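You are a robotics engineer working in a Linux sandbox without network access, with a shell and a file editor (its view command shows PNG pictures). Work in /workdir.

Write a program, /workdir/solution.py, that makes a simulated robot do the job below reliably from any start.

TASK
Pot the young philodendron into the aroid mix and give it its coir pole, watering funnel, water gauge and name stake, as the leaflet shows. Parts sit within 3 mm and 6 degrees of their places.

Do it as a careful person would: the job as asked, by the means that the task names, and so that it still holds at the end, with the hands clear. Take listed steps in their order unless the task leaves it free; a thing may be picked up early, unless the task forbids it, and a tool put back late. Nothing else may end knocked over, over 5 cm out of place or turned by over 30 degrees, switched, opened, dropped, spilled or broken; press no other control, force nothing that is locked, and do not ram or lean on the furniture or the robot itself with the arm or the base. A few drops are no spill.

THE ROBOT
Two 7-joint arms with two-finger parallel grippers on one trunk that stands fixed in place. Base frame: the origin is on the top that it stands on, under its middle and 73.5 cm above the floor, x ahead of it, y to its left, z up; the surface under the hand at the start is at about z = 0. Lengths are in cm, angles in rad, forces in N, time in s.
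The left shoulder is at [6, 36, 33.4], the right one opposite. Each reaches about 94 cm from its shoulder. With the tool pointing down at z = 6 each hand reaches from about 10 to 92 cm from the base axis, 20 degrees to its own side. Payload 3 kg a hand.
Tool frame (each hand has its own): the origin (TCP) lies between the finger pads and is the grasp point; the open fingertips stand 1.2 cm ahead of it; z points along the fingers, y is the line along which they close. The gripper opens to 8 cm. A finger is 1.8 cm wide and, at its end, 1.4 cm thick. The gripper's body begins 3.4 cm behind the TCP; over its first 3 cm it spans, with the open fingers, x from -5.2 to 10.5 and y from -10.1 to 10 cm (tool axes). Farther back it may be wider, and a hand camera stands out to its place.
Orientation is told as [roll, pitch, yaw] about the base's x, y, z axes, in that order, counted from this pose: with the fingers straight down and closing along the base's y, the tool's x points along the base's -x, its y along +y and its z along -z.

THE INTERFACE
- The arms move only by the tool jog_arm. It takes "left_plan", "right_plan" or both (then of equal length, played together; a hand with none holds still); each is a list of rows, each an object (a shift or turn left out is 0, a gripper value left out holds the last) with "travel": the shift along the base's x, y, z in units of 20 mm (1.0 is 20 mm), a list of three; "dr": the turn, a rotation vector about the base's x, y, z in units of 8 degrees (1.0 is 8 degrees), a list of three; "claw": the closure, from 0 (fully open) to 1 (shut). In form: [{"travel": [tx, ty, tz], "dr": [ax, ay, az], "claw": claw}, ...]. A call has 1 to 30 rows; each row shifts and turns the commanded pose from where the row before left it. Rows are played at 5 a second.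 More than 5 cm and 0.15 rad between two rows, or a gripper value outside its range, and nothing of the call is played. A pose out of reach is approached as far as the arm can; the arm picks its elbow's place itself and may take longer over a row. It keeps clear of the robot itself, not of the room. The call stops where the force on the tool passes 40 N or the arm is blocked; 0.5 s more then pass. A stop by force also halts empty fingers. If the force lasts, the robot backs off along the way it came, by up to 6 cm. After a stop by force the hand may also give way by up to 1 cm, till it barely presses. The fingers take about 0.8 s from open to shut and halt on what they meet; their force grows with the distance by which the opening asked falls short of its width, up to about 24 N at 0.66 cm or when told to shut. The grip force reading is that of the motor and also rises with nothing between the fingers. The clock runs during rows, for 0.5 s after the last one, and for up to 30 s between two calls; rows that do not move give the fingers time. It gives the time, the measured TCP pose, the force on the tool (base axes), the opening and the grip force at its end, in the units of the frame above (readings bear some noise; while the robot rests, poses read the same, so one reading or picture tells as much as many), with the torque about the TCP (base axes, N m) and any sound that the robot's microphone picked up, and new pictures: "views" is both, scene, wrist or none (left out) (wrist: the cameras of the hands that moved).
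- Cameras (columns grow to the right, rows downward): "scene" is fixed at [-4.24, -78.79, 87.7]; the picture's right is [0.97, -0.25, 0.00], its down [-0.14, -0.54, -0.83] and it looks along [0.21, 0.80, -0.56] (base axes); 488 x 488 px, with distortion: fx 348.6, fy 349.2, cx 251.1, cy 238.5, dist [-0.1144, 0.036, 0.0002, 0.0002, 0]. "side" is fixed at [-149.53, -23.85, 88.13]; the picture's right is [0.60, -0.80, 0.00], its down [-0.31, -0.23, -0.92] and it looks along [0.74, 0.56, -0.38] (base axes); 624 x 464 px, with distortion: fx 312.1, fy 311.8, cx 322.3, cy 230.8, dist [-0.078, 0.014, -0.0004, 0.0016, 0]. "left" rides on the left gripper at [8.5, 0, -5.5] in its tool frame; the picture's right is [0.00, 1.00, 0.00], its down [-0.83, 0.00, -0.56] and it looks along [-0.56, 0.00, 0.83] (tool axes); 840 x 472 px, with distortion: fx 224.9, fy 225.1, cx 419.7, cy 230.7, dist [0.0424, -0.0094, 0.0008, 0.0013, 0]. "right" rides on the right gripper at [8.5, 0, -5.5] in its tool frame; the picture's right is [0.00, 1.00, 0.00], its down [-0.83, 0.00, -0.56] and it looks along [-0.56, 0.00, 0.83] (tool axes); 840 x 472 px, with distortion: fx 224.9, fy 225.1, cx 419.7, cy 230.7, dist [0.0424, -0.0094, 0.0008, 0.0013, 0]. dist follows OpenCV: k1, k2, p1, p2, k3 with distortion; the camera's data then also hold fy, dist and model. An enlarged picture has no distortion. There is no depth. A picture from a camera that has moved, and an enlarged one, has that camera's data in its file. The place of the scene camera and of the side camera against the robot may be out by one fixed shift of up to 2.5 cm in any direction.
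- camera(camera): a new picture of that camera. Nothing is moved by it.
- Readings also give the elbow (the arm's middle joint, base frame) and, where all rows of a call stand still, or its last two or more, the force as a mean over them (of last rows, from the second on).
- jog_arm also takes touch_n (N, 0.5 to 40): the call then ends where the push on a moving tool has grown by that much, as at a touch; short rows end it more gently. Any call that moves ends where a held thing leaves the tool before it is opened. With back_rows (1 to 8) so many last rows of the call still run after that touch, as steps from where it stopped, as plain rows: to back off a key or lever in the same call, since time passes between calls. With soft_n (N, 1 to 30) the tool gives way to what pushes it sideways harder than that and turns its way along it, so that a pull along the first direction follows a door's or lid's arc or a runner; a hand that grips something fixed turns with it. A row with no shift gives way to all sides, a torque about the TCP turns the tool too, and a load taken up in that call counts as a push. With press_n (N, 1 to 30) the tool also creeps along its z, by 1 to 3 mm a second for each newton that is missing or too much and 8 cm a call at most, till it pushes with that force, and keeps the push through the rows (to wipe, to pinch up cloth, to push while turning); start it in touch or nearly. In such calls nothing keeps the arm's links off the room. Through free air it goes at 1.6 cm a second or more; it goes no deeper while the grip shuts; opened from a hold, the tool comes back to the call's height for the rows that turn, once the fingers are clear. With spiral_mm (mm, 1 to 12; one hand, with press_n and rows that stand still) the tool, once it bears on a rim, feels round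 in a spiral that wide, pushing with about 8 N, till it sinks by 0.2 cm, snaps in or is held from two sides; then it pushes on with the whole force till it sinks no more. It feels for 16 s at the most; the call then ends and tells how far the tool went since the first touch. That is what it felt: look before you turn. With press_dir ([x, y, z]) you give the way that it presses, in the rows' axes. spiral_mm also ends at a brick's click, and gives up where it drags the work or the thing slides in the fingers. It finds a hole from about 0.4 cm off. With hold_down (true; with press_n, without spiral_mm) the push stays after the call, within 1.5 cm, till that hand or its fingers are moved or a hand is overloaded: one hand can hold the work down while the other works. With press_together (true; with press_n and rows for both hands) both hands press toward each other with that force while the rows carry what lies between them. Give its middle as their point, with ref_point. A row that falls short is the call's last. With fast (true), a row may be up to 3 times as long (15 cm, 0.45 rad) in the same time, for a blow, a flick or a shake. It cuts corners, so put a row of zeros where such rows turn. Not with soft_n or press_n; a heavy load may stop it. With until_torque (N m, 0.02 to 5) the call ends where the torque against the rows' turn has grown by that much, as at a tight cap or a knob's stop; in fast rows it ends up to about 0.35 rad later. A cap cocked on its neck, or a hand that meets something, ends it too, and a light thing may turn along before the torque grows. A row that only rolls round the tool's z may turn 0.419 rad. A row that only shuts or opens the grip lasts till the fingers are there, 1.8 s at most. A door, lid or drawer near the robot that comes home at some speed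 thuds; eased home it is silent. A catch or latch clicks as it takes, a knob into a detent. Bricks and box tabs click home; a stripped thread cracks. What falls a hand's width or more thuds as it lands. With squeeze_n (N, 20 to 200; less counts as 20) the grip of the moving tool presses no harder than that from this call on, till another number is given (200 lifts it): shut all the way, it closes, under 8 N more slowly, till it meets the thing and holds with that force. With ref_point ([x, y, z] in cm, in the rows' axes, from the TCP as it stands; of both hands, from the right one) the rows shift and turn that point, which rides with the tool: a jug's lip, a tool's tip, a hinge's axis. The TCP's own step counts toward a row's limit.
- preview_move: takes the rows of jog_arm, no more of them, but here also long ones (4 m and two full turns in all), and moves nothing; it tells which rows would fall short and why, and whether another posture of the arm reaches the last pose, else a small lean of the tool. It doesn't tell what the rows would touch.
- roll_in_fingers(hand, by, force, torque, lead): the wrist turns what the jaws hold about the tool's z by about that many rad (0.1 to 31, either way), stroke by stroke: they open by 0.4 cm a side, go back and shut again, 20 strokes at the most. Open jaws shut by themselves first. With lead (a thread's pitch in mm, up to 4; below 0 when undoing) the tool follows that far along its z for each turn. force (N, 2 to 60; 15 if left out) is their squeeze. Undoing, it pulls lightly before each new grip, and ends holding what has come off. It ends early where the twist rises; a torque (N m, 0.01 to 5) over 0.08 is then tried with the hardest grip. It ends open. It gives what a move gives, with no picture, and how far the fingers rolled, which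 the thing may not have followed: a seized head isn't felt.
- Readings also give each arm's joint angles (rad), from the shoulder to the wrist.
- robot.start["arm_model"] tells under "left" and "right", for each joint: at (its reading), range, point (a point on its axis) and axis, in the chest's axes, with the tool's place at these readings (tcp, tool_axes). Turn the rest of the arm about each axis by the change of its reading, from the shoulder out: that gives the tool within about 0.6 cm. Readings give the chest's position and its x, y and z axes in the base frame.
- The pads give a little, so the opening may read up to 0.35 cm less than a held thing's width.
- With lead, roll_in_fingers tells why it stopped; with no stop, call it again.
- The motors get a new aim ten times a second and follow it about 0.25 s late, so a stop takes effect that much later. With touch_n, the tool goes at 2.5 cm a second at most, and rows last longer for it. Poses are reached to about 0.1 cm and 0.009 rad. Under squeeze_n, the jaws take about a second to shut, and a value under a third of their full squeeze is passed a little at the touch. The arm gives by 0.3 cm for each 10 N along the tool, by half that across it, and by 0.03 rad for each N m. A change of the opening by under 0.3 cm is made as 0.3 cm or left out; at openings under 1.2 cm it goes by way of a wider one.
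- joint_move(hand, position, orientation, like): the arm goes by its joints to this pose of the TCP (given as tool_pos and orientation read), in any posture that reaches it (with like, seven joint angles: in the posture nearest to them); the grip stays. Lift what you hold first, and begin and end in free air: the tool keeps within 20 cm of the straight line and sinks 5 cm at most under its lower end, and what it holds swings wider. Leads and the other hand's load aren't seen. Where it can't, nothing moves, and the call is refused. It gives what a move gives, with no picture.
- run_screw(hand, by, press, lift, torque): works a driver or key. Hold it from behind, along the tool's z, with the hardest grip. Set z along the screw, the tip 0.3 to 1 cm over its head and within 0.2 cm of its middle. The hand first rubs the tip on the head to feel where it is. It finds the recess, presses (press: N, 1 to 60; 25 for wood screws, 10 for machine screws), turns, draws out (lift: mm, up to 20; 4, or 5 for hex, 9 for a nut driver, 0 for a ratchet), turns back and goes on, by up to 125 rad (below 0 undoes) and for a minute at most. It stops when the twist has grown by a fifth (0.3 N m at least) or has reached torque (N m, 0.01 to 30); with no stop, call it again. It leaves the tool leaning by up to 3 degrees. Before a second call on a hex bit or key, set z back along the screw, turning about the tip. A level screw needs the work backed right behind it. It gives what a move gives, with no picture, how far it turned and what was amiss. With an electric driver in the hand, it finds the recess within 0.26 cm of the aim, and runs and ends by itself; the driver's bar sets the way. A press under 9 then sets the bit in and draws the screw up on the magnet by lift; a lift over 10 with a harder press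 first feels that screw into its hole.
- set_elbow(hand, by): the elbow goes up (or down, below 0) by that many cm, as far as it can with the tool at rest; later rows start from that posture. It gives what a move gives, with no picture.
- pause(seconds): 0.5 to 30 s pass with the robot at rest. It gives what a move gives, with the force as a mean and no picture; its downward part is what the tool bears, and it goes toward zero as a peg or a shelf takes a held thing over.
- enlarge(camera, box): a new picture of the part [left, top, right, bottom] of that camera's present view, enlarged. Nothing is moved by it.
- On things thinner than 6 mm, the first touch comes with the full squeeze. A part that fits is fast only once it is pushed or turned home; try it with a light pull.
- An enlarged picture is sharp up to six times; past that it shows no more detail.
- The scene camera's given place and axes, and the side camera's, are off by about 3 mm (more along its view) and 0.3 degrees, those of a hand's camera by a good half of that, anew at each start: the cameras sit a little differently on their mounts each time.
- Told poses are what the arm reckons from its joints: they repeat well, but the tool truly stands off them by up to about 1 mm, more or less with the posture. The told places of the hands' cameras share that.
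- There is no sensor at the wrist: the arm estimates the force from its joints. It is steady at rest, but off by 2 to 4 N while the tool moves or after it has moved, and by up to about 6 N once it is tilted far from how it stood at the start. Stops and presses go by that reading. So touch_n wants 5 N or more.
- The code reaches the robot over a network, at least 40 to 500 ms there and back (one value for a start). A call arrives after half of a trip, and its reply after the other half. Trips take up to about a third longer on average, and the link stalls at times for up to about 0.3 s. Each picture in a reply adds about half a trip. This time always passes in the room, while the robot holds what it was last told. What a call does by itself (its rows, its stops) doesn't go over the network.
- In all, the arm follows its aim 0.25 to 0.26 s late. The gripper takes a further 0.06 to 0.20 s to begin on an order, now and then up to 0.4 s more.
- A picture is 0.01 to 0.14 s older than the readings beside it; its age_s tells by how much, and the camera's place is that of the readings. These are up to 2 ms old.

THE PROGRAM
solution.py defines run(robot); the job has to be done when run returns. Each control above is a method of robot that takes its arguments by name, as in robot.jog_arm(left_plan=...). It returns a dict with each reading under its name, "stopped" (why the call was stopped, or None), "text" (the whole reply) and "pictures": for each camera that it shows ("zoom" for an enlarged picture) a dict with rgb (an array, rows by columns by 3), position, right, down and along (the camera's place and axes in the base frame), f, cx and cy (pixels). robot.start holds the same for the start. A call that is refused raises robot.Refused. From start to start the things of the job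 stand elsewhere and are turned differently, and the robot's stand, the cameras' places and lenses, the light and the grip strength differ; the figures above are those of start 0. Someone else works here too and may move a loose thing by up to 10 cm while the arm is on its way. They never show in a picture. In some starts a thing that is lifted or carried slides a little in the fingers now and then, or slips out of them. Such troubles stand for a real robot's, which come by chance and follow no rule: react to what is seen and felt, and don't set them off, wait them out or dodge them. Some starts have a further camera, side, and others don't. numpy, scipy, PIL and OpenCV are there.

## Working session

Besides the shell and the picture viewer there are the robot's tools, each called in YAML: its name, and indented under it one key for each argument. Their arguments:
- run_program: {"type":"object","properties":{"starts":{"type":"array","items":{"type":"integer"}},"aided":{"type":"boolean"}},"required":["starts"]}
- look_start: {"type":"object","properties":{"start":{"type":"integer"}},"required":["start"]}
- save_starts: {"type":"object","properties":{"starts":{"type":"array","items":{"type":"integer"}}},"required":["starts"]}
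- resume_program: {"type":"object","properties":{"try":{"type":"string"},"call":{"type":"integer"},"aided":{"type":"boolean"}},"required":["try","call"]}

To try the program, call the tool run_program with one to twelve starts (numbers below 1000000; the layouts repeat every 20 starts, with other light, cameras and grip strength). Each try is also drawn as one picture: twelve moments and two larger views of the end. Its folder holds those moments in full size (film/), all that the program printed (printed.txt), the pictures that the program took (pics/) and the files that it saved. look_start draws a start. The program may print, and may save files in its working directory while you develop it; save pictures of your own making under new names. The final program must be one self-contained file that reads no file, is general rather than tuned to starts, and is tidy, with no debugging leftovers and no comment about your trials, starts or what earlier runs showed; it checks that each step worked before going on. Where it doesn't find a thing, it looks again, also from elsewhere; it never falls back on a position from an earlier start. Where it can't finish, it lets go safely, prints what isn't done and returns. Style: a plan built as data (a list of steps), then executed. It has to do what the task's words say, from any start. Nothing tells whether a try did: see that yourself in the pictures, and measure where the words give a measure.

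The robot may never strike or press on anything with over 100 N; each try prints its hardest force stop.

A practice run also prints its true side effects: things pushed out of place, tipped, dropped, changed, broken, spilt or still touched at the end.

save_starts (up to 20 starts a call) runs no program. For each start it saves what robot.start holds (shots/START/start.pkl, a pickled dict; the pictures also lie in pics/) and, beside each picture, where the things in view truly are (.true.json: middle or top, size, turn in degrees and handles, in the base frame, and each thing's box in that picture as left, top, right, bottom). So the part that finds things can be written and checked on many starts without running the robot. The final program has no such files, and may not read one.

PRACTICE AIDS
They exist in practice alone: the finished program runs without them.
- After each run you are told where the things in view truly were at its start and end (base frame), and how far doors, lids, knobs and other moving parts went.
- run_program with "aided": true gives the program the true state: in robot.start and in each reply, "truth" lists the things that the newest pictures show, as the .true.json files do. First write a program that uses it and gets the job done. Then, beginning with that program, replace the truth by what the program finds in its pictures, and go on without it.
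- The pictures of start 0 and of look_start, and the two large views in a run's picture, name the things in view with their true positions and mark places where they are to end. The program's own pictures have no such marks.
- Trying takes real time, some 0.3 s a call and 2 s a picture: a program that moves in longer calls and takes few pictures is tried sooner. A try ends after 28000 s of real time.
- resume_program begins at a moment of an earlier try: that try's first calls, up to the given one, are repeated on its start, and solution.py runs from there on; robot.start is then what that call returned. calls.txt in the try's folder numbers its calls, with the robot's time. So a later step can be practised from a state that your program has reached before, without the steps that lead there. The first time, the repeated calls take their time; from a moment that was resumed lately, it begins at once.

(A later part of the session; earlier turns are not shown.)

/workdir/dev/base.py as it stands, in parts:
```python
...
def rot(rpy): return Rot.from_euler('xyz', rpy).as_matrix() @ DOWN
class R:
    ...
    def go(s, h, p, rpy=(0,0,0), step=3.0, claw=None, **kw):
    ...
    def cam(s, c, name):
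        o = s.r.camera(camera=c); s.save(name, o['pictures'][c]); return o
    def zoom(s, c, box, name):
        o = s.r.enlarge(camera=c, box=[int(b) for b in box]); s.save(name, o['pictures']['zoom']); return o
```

View /workdir/view/a.png

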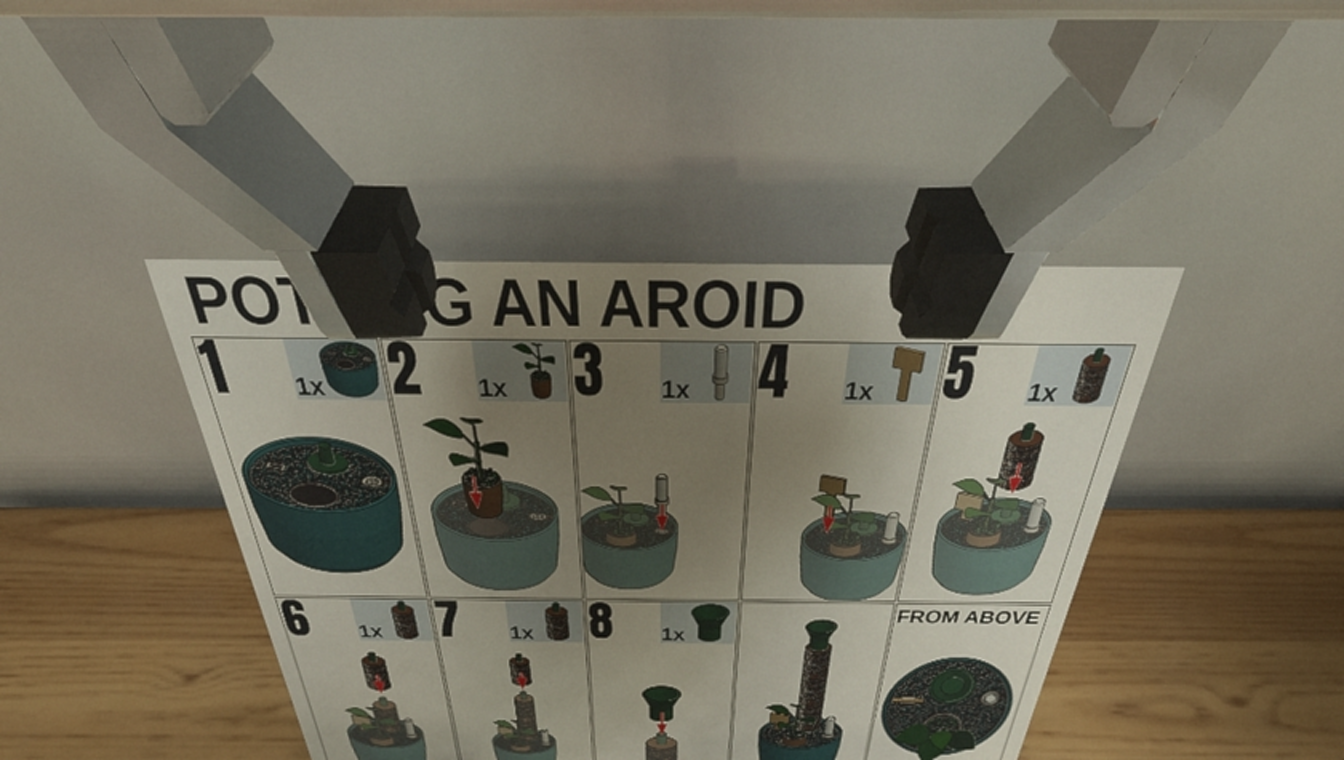

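View /workdir/view/b1.png

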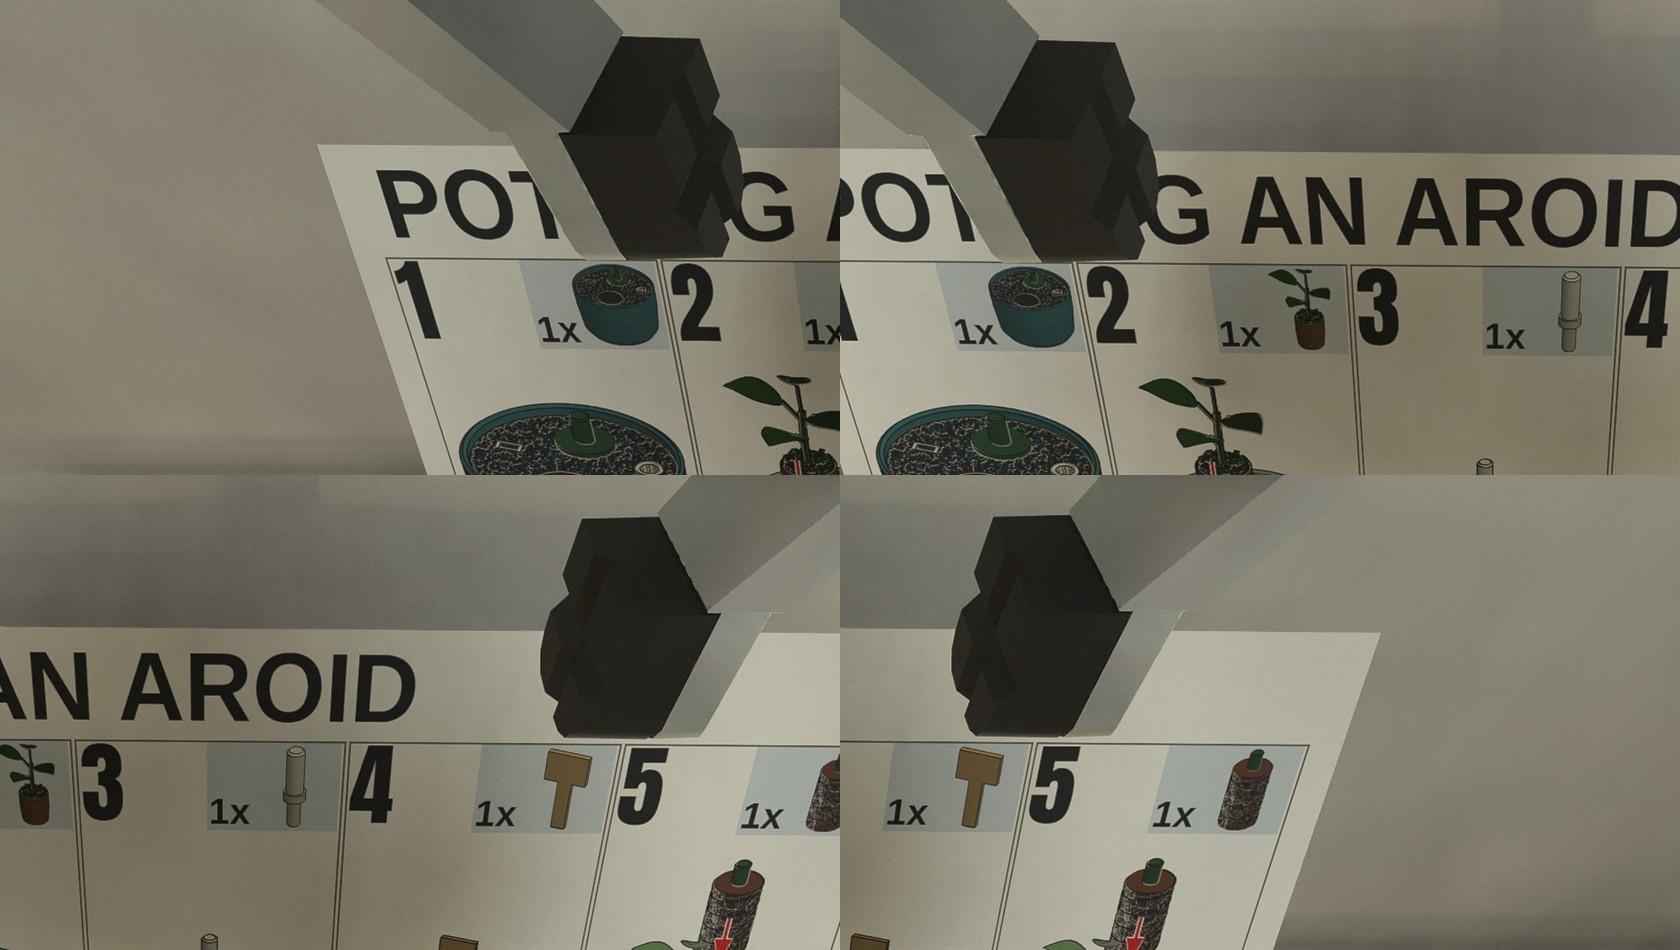

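View /workdir/view/b0.png

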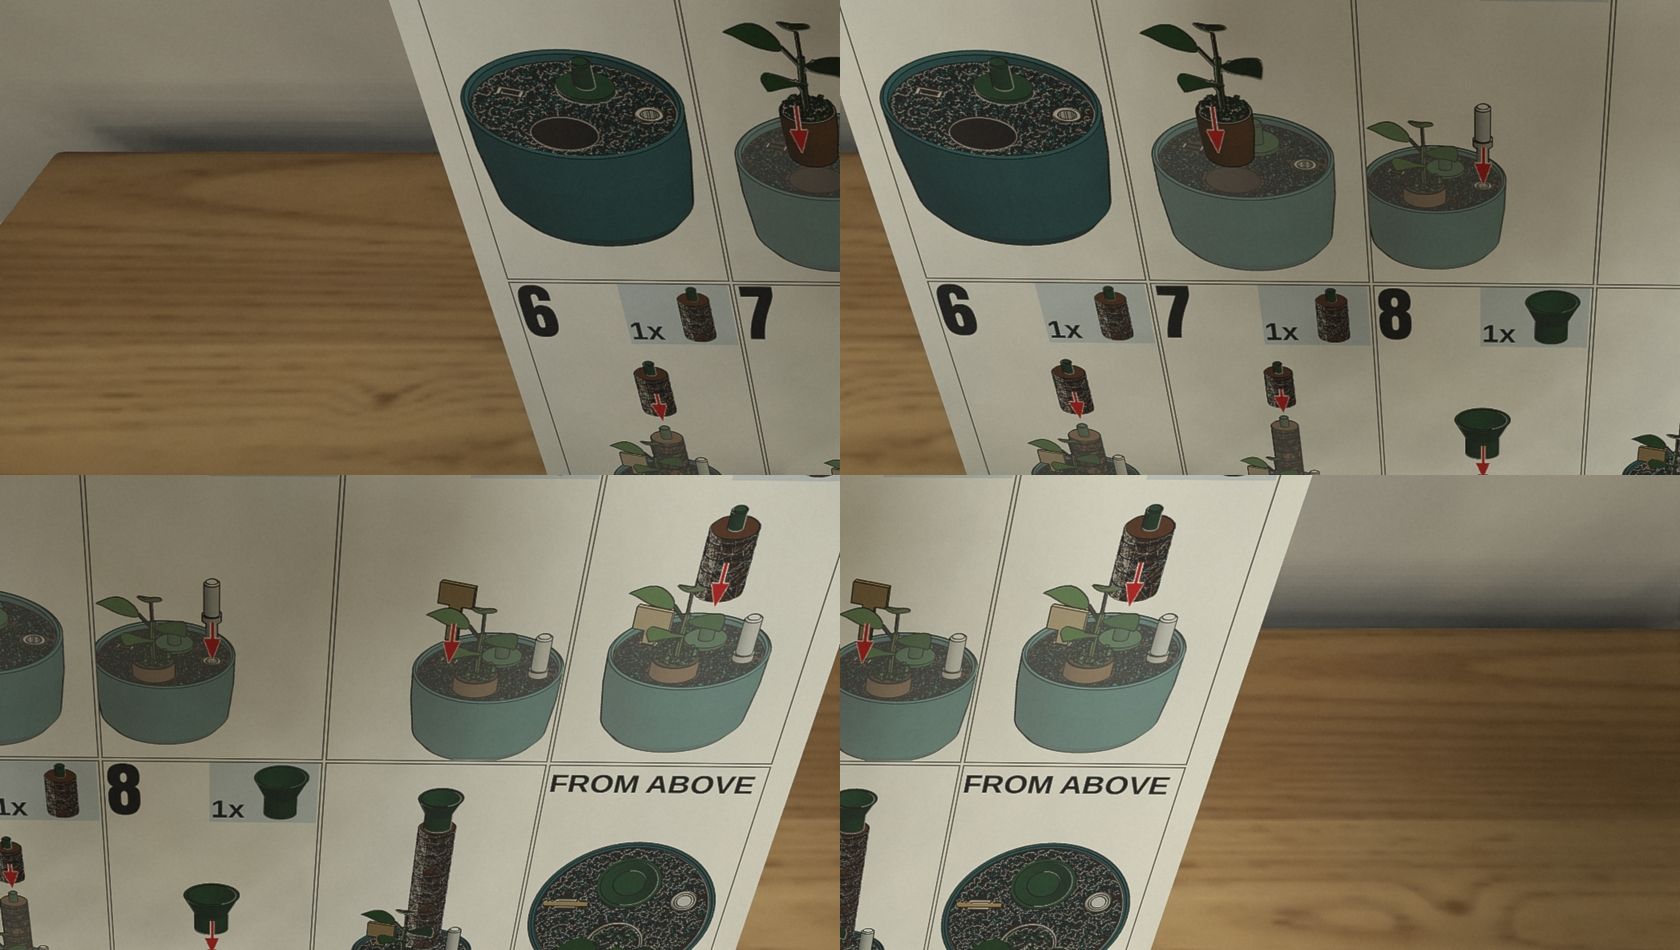

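View /workdir/runs/003_start0/top1.png

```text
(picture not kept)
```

View /workdir/runs/003_start0/top2.png

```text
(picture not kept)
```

View /workdir/runs/003_start0/l1.png

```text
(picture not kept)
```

View /workdir/runs/003_start0/film.png

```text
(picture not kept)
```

```bash
cd /workdir && cat >> dev/base.py <<'EOF'
def project(pic, P):
    P = np.atleast_2d(np.array(P, float)) - pic['position']
    z = P @ pic['along']; x = P @ pic['right']/z; y = P @ pic['down']/z
    if 'dist' in pic:
        k1,k2,p1,p2,k3 = pic['dist']; r2 = x*x+y*y; g = 1+k1*r2+k2*r2*r2+k3*r2**3
        x, y = x*g+2*p1*x*y+p2*(r2+2*x*x), y*g+p1*(r2+2*y*y)+2*p2*x*y
    return np.stack([pic['f']*x+pic['cx'], pic.get('fy', pic['f'])*y+pic['cy']], -1)
def zoom_at(r, c, P, rad, name):
    pic = r.cam(c, name+'_full')['pictures'][c]
    u = project(pic, P)[0]
    s = pic['f']*rad/np.dot(np.array(P)-pic['position'], pic['along'])
    s = max(s, 39)
    b = [max(0,u[0]-s*1.77), max(0,u[1]-s), min(840,u[0]+s*1.77), min(472,u[1]+s)]
    return r.zoom(c, b, name)
CAM = np.array([8.5,0,-5.5])
def cam_go(r, h, C, rpy):
    Rm = rot(rpy)
    return r.go(h, np.array(C,float) - Rm@CAM, rpy)
EOF
cat dev/base.py > solution.py; cat >> solution.py <<'EOF'
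def run(robot):
    r = R(robot)
    r.go('right', [50, -35, 38])
    r.go('left', [52, 0, 33], (0,0,0))
    zoom_at(r, 'left', [60,-9,7], 6, 'above')
    zoom_at(r, 'left', [60,-1,7], 6, 'final')
    cam_go(r,'left',[35,3.5,32],(0,0.59,0))
    zoom_at(r, 'left', [35,3.5,11], 8, 'pl_top')
    cam_go(r,'left',[20,3.5,28],(0,0,0))
    zoom_at(r, 'left', [35,3.5,11], 7, 'pl_obl')
    cam_go(r,'left',[20,20.4,28],(0,0,0))
    zoom_at(r, 'left', [35,3.5,11], 7, 'pl_obl2')
    zoom_at(r, 'left', [38.5,20.4,8.5], 8, 'plant_obl')
    cam_go(r,'left',[37,20.4,34],(0,0.59,0))
    zoom_at(r, 'left', [38.5,20.4,12], 7, 'plant_top')
    cam_go(r,'left',[43,36,28],(0,0.59,0))
    zoom_at(r, 'left', [46,36,5], 6, 'gs_top')
    cam_go(r,'left',[30,36,18],(0,0,0))
    zoom_at(r, 'left', [43.1,33.5,5], 4.5, 'stake_obl')
    zoom_at(r, 'left', [48.5,39.6,5], 4.5, 'gauge_obl')
    zoom_at(r, 'left', [38.5,20.4,8.5], 9, 'plant_obl2')
    cam_go(r,'left',[32,40,12],(0,0,0))
    zoom_at(r, 'left', [43.1,33.5,5], 4.5, 'stake_obl2')
    zoom_at(r, 'left', [48.5,39.6,5], 4.5, 'gauge_obl2')
    r.go('left', [40,40,30])
    cam_go(r,'right',[38,-24,28],(0,0.59,0))
    zoom_at(r, 'right', [38,-24,5], 8, 'r_top')
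    cam_go(r,'right',[24,-26,20],(0,0,0))
    zoom_at(r, 'right', [36.5,-17.2,5], 5, 'pole_obl')
    zoom_at(r, 'right', [38.8,-30,3.3], 4, 'funnel_obl')
EOF
```

```text
(no output)
```

run_program:
  starts: [0]
  aided: true

```text
start 0: the program ran to its end; ended at 42 s after 44 calls; force stops 0; side effects: none; picture: runs/004_start0/film.png
truly, at the start (base frame, cm): young philodendron middle [38.5, 20.4, 8.5], turned 165.0 degrees; coir pole section middle [36.5, -17.2, 5.4], turned 131.0 degrees; coir pole section middle [48.5, -24.5, 5.4], turned 71.0 degrees; coir pole section middle [49.0, -4.8, 5.4], turned -92.0 degrees; watering funnel middle [38.8, -30.0, 3.3], turned -170.0 degrees; water gauge middle [48.5, 39.6, 4.8], turned -157.0 degrees; bamboo name stake middle [43.1, 33.5, 4.9], turned -90.0 degrees; leaflet middle [66.2, 7.3, 13.3], turned -91.0 degrees; glazed planter middle [35.0, 3.5, 6.4], turned -90.0 degrees; work board middle [36.2, 3.5, 1.8], turned -90.0 degrees
truly, at the end (base frame, cm): young philodendron middle [38.5, 20.4, 8.5], turned 165.0 degrees; coir pole section middle [36.5, -17.2, 5.4], turned 131.0 degrees; coir pole section middle [48.5, -24.5, 5.4], turned 71.0 degrees; coir pole section middle [49.0, -4.8, 5.4], turned -92.0 degrees; watering funnel middle [38.8, -30.0, 3.3], turned -170.0 degrees; water gauge middle [48.5, 39.6, 4.8], turned -157.0 degrees; bamboo name stake middle [43.1, 33.5, 4.9], turned -90.0 degrees; glazed planter middle [35.0, 3.5, 6.4], turned -90.0 degrees; work board middle [36.2, 3.5, 1.8], turned -90.0 degrees; work board middle [21.4, 3.5, -13.0], turned -90.0 degrees
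right [49.97, -34.99, 38.03] [0.004, -0.002, 0.001] [0.9, 1.3, -0.4] 7.99 [0.131, -0.363, -0.098, 2.327, -0.035, 1.175, 0.051] [2.58, -37.32, 65.9]
left [52.03, -0.04, 32.99] [0.002, 0.0, 0.001] [0.1, 0.2, -0.1] 7.99 [0.422, 0.117, 0.251, 1.932, -0.035, 1.098, 0.689] [15.71, 29.4, 63.9]
left [38.94, 3.49, 22.77] [-0.002, 0.587, 0.0] [0.1, -1.0, 0.5] 7.99 [0.377, 0.159, 0.274, 2.138, 0.312, 1.342, 0.51] [17.1, 29.2, 63.4]
left [28.61, 3.57, 22.49] [0.002, 0.0, 0.0] [-0.3, -0.8, 0.3] 7.99 [0.513, -0.325, 0.469, 2.691, 0.211, 0.756, 0.806] [1.5, 34.29, 65.68]
left [28.49, 20.36, 22.51] [-0.002, 0.005, -0.002] [-1.6, -1.2, -0.6] 7.99 [0.274, -0.81, 0.419, 3.03, 0.386, 0.918, 0.326] [-11.89, 37.59, 60.58]
left [40.99, 20.44, 24.64] [0.005, 0.584, 0.002] [-0.9, 0.8, 0.6] 7.99 [0.047, -0.042, 0.281, 2.318, 0.187, 1.428, 0.246] [12.48, 33.4, 65.29]
left [47.03, 36.03, 18.74] [-0.012, 0.591, -0.005] [1.7, -0.8, 1.0] 7.99 [-0.112, 0.157, 0.11, 2.238, -0.007, 1.34, 0.005] [19.02, 36.59, 63.29]
left [38.4, 35.92, 12.51] [0.003, 0.0, 0.004] [0.4, -0.5, -0.7] 7.99 [-0.093, -0.195, 0.11, 2.965, 0.049, 0.372, -0.026] [8.0, 35.3, 66.0]
left [40.5, 40.01, 6.46] [0.003, 0.003, 0.002] [-0.6, -0.9, 0.6] 7.99 [-0.173, 0.115, 0.045, 2.869, -0.059, 0.161, -0.068] [17.69, 37.7, 63.81]
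left [39.97, 39.92, 30.0] [-0.004, 0.0, 0.003] [-0.7, -0.5, 0.7] 7.99 [-0.176, -0.618, 0.059, 2.744, 0.045, 1.018, -0.15] [-5.29, 33.51, 63.92]
right [42.02, -23.96, 18.74] [-0.002, 0.588, -0.003] [1.3, 0.2, 2.2] 7.99 [0.236, 0.065, 0.019, 2.363, 0.147, 1.29, 0.176] [15.92, -33.39, 64.4]
right [32.52, -26.08, 14.45] [0.0, 0.005, -0.004] [1.1, 0.7, 0.1] 7.99 [-0.365, -0.597, 0.988, 3.028, 0.862, 0.668, -0.204] [-4.6, -24.6, 62.1]
```

```bash
cd /workdir; cat > dev/mont.py <<'EOF'
import sys,cv2,numpy as np
# usage: mont.py out cols [scale=..] files...
out=sys.argv[1]; cols=int(sys.argv[2]); fs=sys.argv[3:]; sc=1.0
if fs[0].startswith('scale='): sc=float(fs[0][6:]); fs=fs[1:]
ims=[cv2.imread(f) for f in fs]
ims=[cv2.resize(i,None,fx=sc,fy=sc,interpolation=cv2.INTER_AREA if sc<1 else cv2.INTER_CUBIC) for i in ims]
h=max(i.shape[0] for i in ims); w=max(i.shape[1] for i in ims)
rows=(len(ims)+cols-1)//cols
M=np.zeros((rows*h,cols*w,3),np.uint8)
for k,(i,f) in enumerate(zip(ims,fs)):
    M[k//cols*h:k//cols*h+i.shape[0],k%cols*w:k%cols*w+i.shape[1]]=i
    cv2.putText(M,'/'.join(f.split('/')[-2:])[-40:],(k%cols*w+3,k//cols*h+13),0,0.45,(0,255,255),1)
cv2.imwrite(out,M)
EOF
d=runs/004_start0; python3 dev/mont.py view/a.png 2 $d/{above,final,pl_top,pl_obl,pl_obl2,plant_top}.png;  python3 dev/mont.py view/b.png 2 $d/{plant_obl,plant_obl2,stake_obl,stake_obl2,gauge_obl,gauge_obl2}.png; python3 dev/mont.py view/c.png 2 $d/{gs_top,r_top,pole_obl,funnel_obl}.png
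```

```text
(no output)
```

View /workdir/view/a.png

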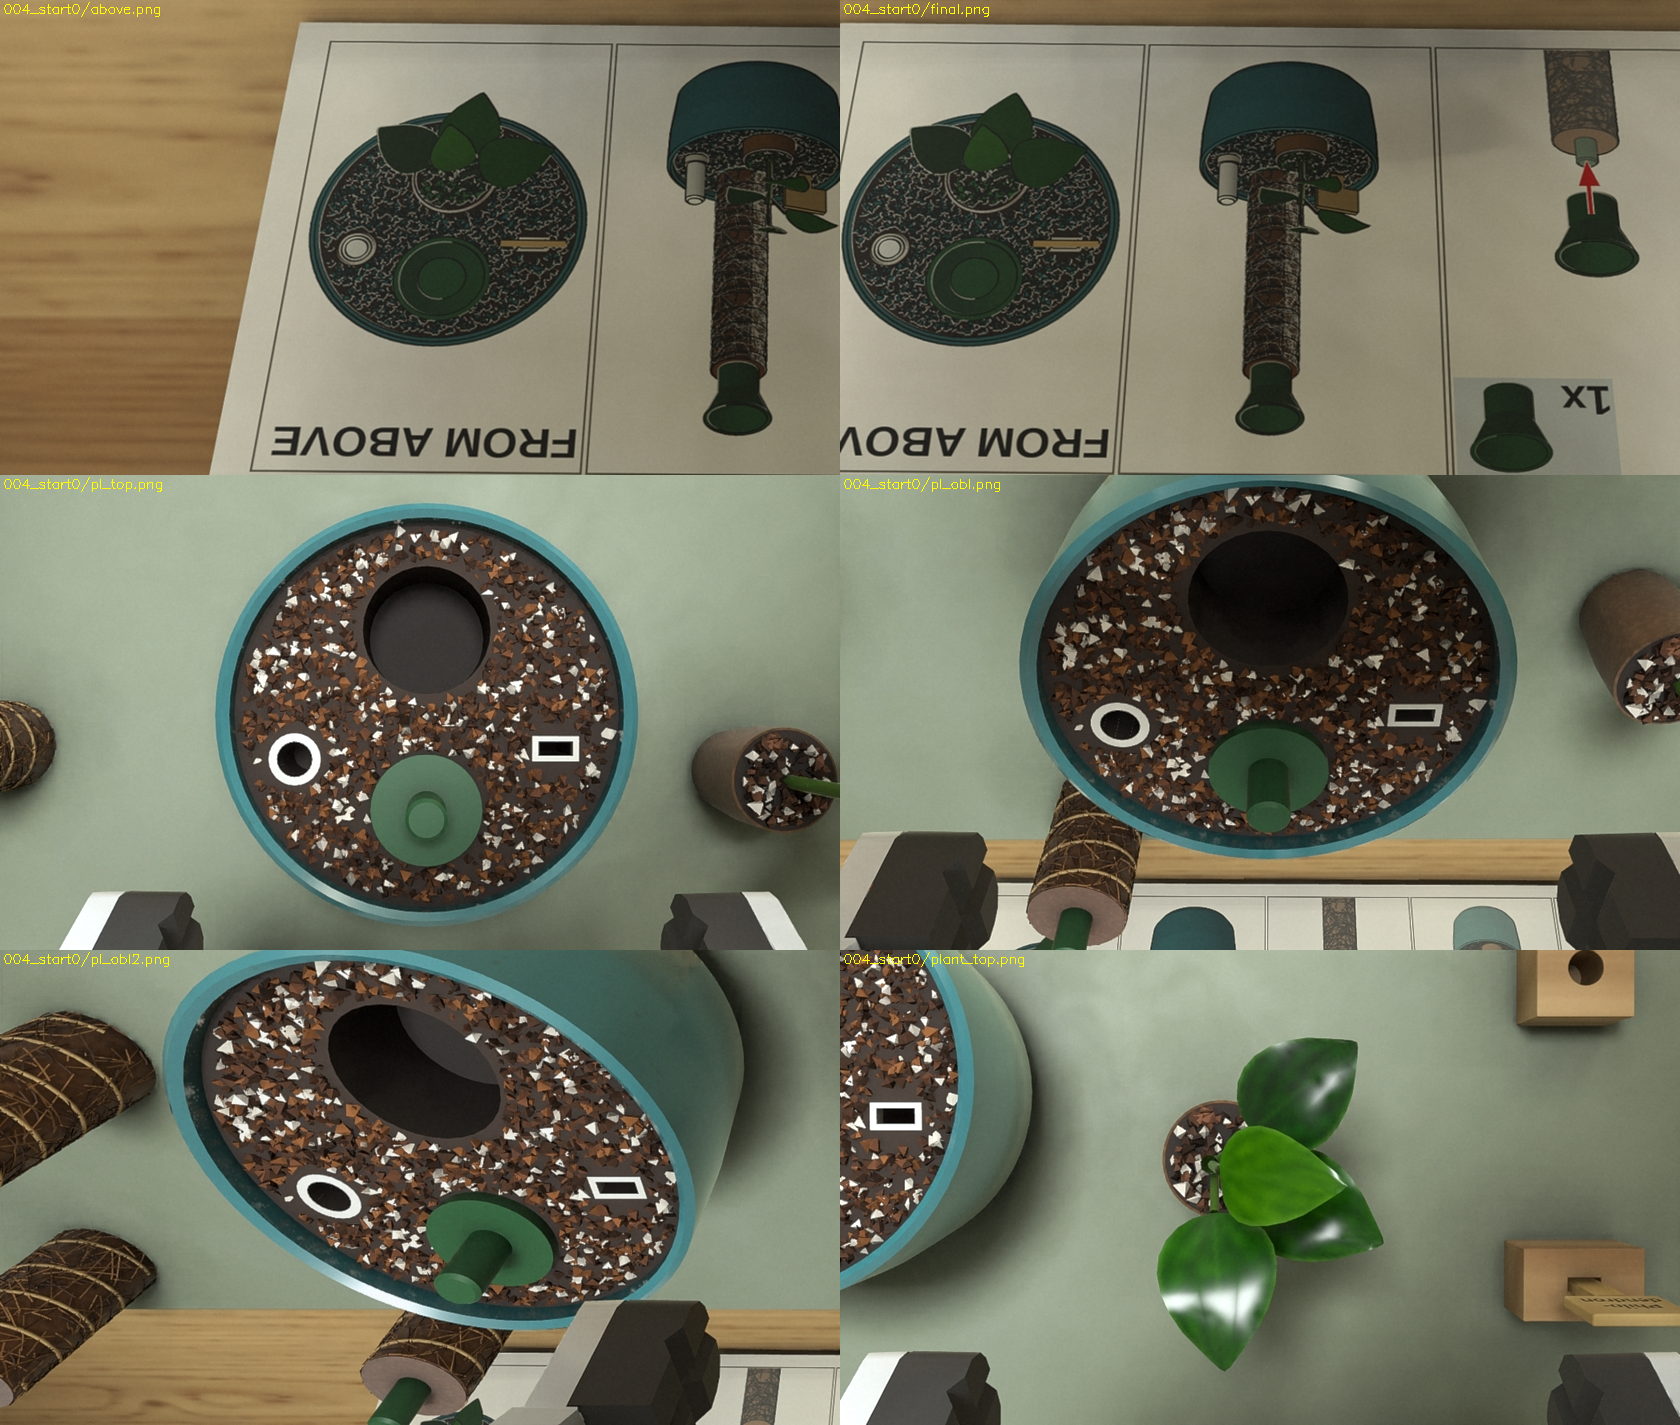

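View /workdir/view/b.png

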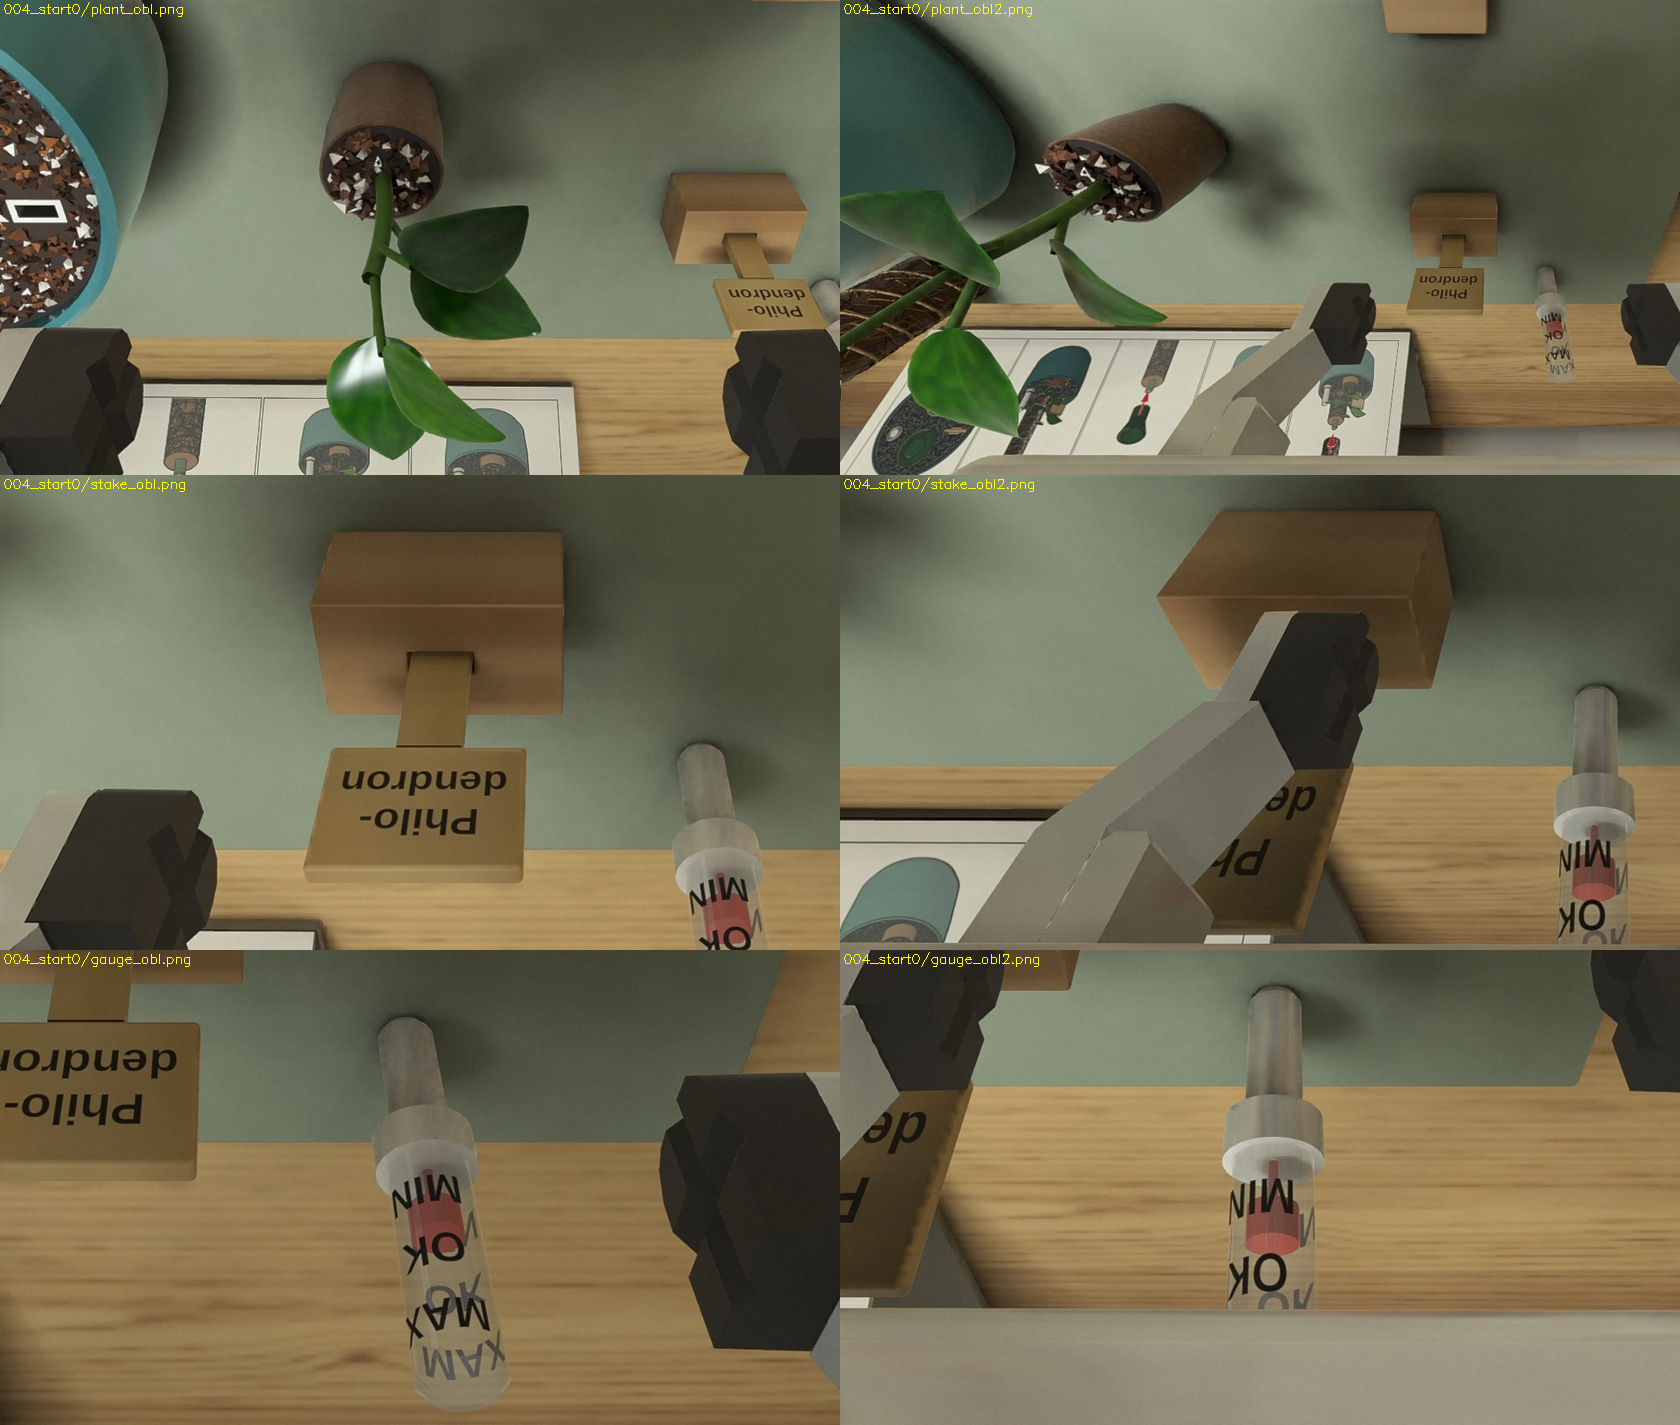

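View /workdir/view/c.png

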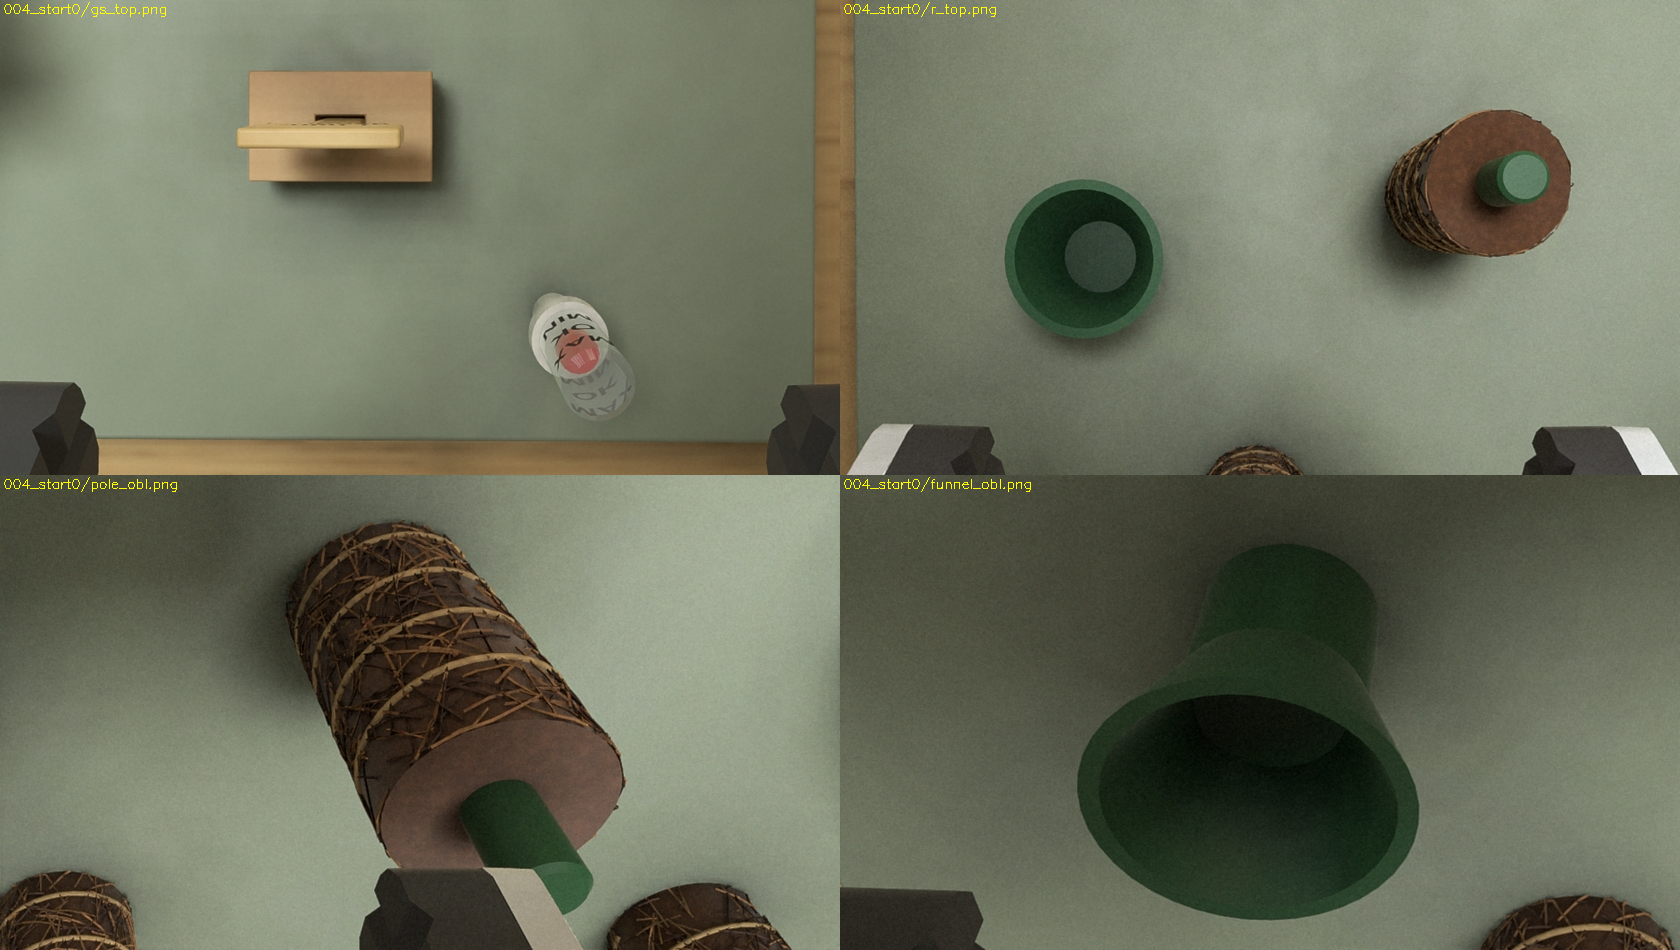

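```bash
cd /workdir; cat > dev/geo.py <<'EOF'
import pickle, numpy as np, cv2
from scipy.optimize import least_squares
np.set_printoptions(precision=3, suppress=True, linewidth=160)
exec(open('/workdir/dev/base.py').read())
def L(f): return pickle.load(open(f+'.pkl','rb'))
def ray(pic, u, v):
    x=(u-pic['cx'])/pic['f']; y=(v-pic['cy'])/pic.get('fy',pic['f'])
    if 'dist' in pic:
        x,y=cv2.undistortPoints(np.array([[[x,y]]],float),np.eye(3),np.array(pic['dist']))[0,0]
    d=pic['along']+x*pic['right']+y*pic['down']; return d/np.linalg.norm(d)
def onz(pic,u,v,z):
    d=ray(pic,u,v); return pic['position']+d*(z-pic['position'][2])/d[2]
def tri(obs):
    A=np.zeros((3,3)); b=np.zeros(3)
    for pic,u,v in obs:
        d=ray(pic,u,v); M=np.eye(3)-np.outer(d,d); A+=M; b+=M@pic['position']
    P=np.linalg.solve(A,b)
    return P,[float(np.round(np.linalg.norm(project(pic,P)[0]-[u,v]),1)) for pic,u,v in obs]
def circ(c,r,n=120):
    a=np.linspace(0,2*np.pi,n,endpoint=False); return np.stack([c[0]+r*np.cos(a),c[1]+r*np.sin(a),np.full(n,c[2])],1)
def draw(pic,pts,im=None,col=(0,255,255),s=1):
    if im is None: im=cv2.resize(pic['rgb'][...,::-1].copy(),None,fx=s,fy=s,interpolation=cv2.INTER_CUBIC)
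    for u in project(pic,pts): cv2.circle(im,(int(((u[0]+.5)*s-.5)*16),int(((u[1]+.5)*s-.5)*16)),10,col,-1,cv2.LINE_AA,4)
    return im
EOF
cat > /tmp/m.py <<'EOF'
exec(open('/workdir/dev/geo.py').read())
d='runs/004_start0/'
a,b,c=L(d+'pl_top'),L(d+'pl_obl'),L(d+'pl_obl2')
print('ring',tri([(a,294.5,284),(b,280,249),(c,329,246.5)]))
print('slot',tri([(a,555.5,273.5),(b,575,240.5),(c,616.5,238)]))
print('pegtop',tri([(a,426.5,343.5),(b,430,341),(c,458,338)]))
print('disc',tri([(a,426.5,335),(b,429,296),(c,490,289)]))
print('pocket',tri([(a,426.5,154.5),(b,428.5,123),(c,415,121)]))
print('rim',tri([(a,426.5,240),(b,428.5,180),(c,430,175)]))
for p in (a,b,c): print(p['position'],p['f'],p['cx'],p['cy'])
EOF
python3 /tmp/m.py
```

```text
ring (array([36.744, -1.076,  9.37 ]), [2.3, 1.2, 3.7])
slot (array([36.346,  8.367,  9.421]), [2.5, 1.1, 2.8])
pegtop (array([38.508,  3.719, 11.641]), [3.2, 1.1, 3.4])
disc (array([38.501,  3.693,  9.647]), [1.3, 2.4, 2.2])
pocket (array([32.016,  3.679,  9.271]), [1.3, 0.5, 2.0])
rim (array([34.586,  3.469,  8.862]), [14.2, 8.4, 20.5])
[34.94  3.55 32.06] 628.2 424.2 243.3
[20.15  3.58 28.03] 767.5 428.0 145.3
[19.99 20.39 28.02] 768.5 990.3 138.6
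```

```bash
cd /workdir; cat > /tmp/m.py <<'EOF'
exec(open('/workdir/dev/geo.py').read())
ims=[]
for s in range(20):
    d=pickle.load(open(f'shots/{s}/start.pkl','rb'))
    o=[]
    for h in ('left','right'):
        p=d['pictures'][h]; Rm=rot(d[h+'_orientation']); t=np.array(d[h+'_tool_pos'])
        o.append(f"{Rm.T@(p['position']-t)} {Rm.T@p['along']} {Rm.T@p['right']} {p['f']} {p['cx']} {p['cy']} {p['dist']}")
        if s<6: ims.append(cv2.resize(p['rgb'][280:360,280:560,::-1],None,fx=3,fy=3,interpolation=cv2.INTER_CUBIC))
    print(s,o[0]); print('  ',o[1])
cv2.imwrite('view/a.png',np.vstack([np.hstack(ims[i*2:i*2+2]) for i in range(6)]))
EOF
python3 /tmp/m.py
```

```text
0 [ 8.5   0.04 -5.46] [-0.564  0.002  0.826] [ 0.002  1.    -0.   ] 224.9 419.7 230.7 [ 0.042 -0.009  0.001  0.001  0.   ]
   [ 8.51   0.127 -5.3  ] [-0.563  0.001  0.826] [-0.     1.    -0.002] 224.9 419.7 230.7 [ 0.042 -0.009  0.001  0.001  0.   ]
1 [ 8.5  -0.03 -5.5 ] [-0.561  0.001  0.828] [ 0.001  1.    -0.   ] 224.9 419.7 230.7 [ 0.042 -0.009  0.001  0.001  0.   ]
   [ 8.58  -0.023 -5.31 ] [-0.561 -0.001  0.828] [-0.001  1.     0.001] 224.9 419.7 230.7 [ 0.042 -0.009  0.001  0.001  0.   ]
2 [ 8.53 -0.01 -5.52] [-0.563 -0.     0.827] [0. 1. 0.] 224.9 419.7 230.7 [ 0.042 -0.009  0.001  0.001  0.   ]
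   [ 8.429  0.007 -5.367] [-0.562 -0.002  0.827] [-0.001  1.     0.001] 224.9 419.7 230.7 [ 0.042 -0.009  0.001  0.001  0.   ]
3 [ 8.501  0.01  -5.473] [-0.562 -0.     0.827] [-0.001  1.    -0.   ] 224.9 419.7 230.7 [ 0.042 -0.009  0.001  0.001  0.   ]
   [ 8.51  0.08 -5.36] [-0.562 -0.     0.827] [0.    1.    0.001] 224.9 419.7 230.7 [ 0.042 -0.009  0.001  0.001  0.   ]
4 [ 8.52  0.02 -5.5 ] [-0.563  0.001  0.826] [ 0.001  1.    -0.001] 224.9 419.7 230.7 [ 0.042 -0.009  0.001  0.001  0.   ]
   [ 8.59  -0.017 -5.32 ] [-0.563  0.001  0.827] [ 0.001  1.    -0.001] 224.9 419.7 230.7 [ 0.042 -0.009  0.001  0.001  0.   ]
5 [ 8.509 -0.01  -5.517] [-0.562  0.     0.827] [0. 1. 0.] 224.9 419.7 230.7 [ 0.042 -0.009  0.001  0.001  0.   ]
   [ 8.541  0.03  -5.333] [-0.563  0.     0.826] [0. 1. 0.] 224.9 419.7 230.7 [ 0.042 -0.009  0.001  0.001  0.   ]
6 [ 8.49 -0.02 -5.48] [-0.562 -0.001  0.827] [0.    1.    0.001] 224.9 419.7 230.7 [ 0.042 -0.009  0.001  0.001  0.   ]
   [ 8.46  0.03 -5.36] [-0.562 -0.001  0.827] [-0.     1.     0.001] 224.9 419.7 230.7 [ 0.042 -0.009  0.001  0.001  0.   ]
7 [ 8.5  -0.03 -5.51] [-0.562  0.001  0.827] [-0.001  1.    -0.001] 224.9 419.7 230.7 [ 0.042 -0.009  0.001  0.001  0.   ]
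   [ 8.481 -0.07  -5.333] [-0.563  0.     0.826] [0.001 1.    0.   ] 224.9 419.7 230.7 [ 0.042 -0.009  0.001  0.001  0.   ]
8 [ 8.5   -0.017 -5.51 ] [-0.561  0.     0.828] [ 0.  1. -0.] 224.9 419.7 230.7 [ 0.042 -0.009  0.001  0.001  0.   ]
   [ 8.555  0.09  -5.329] [-0.562 -0.     0.827] [-0.  1.  0.] 224.9 419.7 230.7 [ 0.042 -0.009  0.001  0.001  0.   ]
9 [ 8.51  0.02 -5.49] [-0.563 -0.     0.826] [0. 1. 0.] 224.9 419.7 230.7 [ 0.042 -0.009  0.001  0.001  0.   ]
   [ 8.61  0.   -5.34] [-0.564 -0.     0.826] [-0.001  1.    -0.   ] 224.9 419.7 230.7 [ 0.042 -0.009  0.001  0.001  0.   ]
10 [ 8.561  0.02  -5.473] [-0.563  0.001  0.826] [ 0.     1.    -0.001] 224.9 419.7 230.7 [ 0.042 -0.009  0.001  0.001  0.   ]
   [ 8.57 -0.07 -5.36] [-0.563  0.001  0.826] [ 0.001  1.    -0.001] 224.9 419.7 230.7 [ 0.042 -0.009  0.001  0.001  0.   ]
11 [ 8.491  0.027 -5.503] [-0.562  0.     0.827] [0.001 1.    0.   ] 224.9 419.7 230.7 [ 0.042 -0.009  0.001  0.001  0.   ]
   [ 8.51   0.087 -5.34 ] [-0.562  0.     0.827] [0.001 1.    0.   ] 224.9 419.7 230.7 [ 0.042 -0.009  0.001  0.001  0.   ]
12 [ 8.54  0.   -5.54] [-0.562  0.002  0.827] [ 0.001  1.    -0.002] 224.9 419.7 230.7 [ 0.042 -0.009  0.001  0.001  0.   ]
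   [ 8.459 -0.053 -5.357] [-0.561  0.002  0.828] [ 0.001  1.    -0.002] 224.9 419.7 230.7 [ 0.042 -0.009  0.001  0.001  0.   ]
13 [ 8.55  0.   -5.49] [-0.562 -0.     0.827] [0.001 1.    0.001] 224.9 419.7 230.7 [ 0.042 -0.009  0.001  0.001  0.   ]
   [ 8.569 -0.07  -5.347] [-0.561 -0.     0.828] [0.001 1.    0.001] 224.9 419.7 230.7 [ 0.042 -0.009  0.001  0.001  0.   ]
14 [ 8.49 -0.01 -5.5 ] [-0.562  0.001  0.827] [0.002 1.    0.001] 224.9 419.7 230.7 [ 0.042 -0.009  0.001  0.001  0.   ]
   [ 8.44 -0.04 -5.34] [-0.562  0.001  0.827] [0.002 1.    0.   ] 224.9 419.7 230.7 [ 0.042 -0.009  0.001  0.001  0.   ]
15 [ 8.53   0.007 -5.5  ] [-0.564 -0.002  0.826] [-0.001  1.     0.002] 224.9 419.7 230.7 [ 0.042 -0.009  0.001  0.001  0.   ]
   [ 8.52  -0.053 -5.39 ] [-0.563 -0.002  0.826] [-0.002  1.     0.002] 224.9 419.7 230.7 [ 0.042 -0.009  0.001  0.001  0.   ]
16 [ 8.519 -0.01  -5.507] [-0.561  0.001  0.828] [-0.001  1.    -0.002] 224.9 419.7 230.7 [ 0.042 -0.009  0.001  0.001  0.   ]
   [ 8.589 -0.08  -5.337] [-0.562  0.002  0.827] [-0.001  1.    -0.003] 224.9 419.7 230.7 [ 0.042 -0.009  0.001  0.001  0.   ]
17 [ 8.5    0.003 -5.5  ] [-0.563  0.001  0.827] [-0.001  1.    -0.002] 224.9 419.7 230.7 [ 0.042 -0.009  0.001  0.001  0.   ]
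   [ 8.54 -0.05 -5.34] [-0.562  0.001  0.827] [-0.001  1.    -0.002] 224.9 419.7 230.7 [ 0.042 -0.009  0.001  0.001  0.   ]
18 [ 8.51  0.01 -5.52] [-0.561  0.002  0.827] [ 0.001  1.    -0.001] 224.9 419.7 230.7 [ 0.042 -0.009  0.001  0.001  0.   ]
   [ 8.6   0.08 -5.33] [-0.562  0.001  0.827] [-0.     1.    -0.002] 224.9 419.7 230.7 [ 0.042 -0.009  0.001  0.001  0.   ]
19 [ 8.51   0.014 -5.47 ] [-0.562  0.     0.827] [0.001 1.    0.   ] 224.9 419.7 230.7 [ 0.042 -0.009  0.001  0.001  0.   ]
   [ 8.45   0.023 -5.35 ] [-0.562  0.001  0.827] [ 0.002  1.    -0.   ] 224.9 419.7 230.7 [ 0.042 -0.009  0.001  0.001  0.   ]
```

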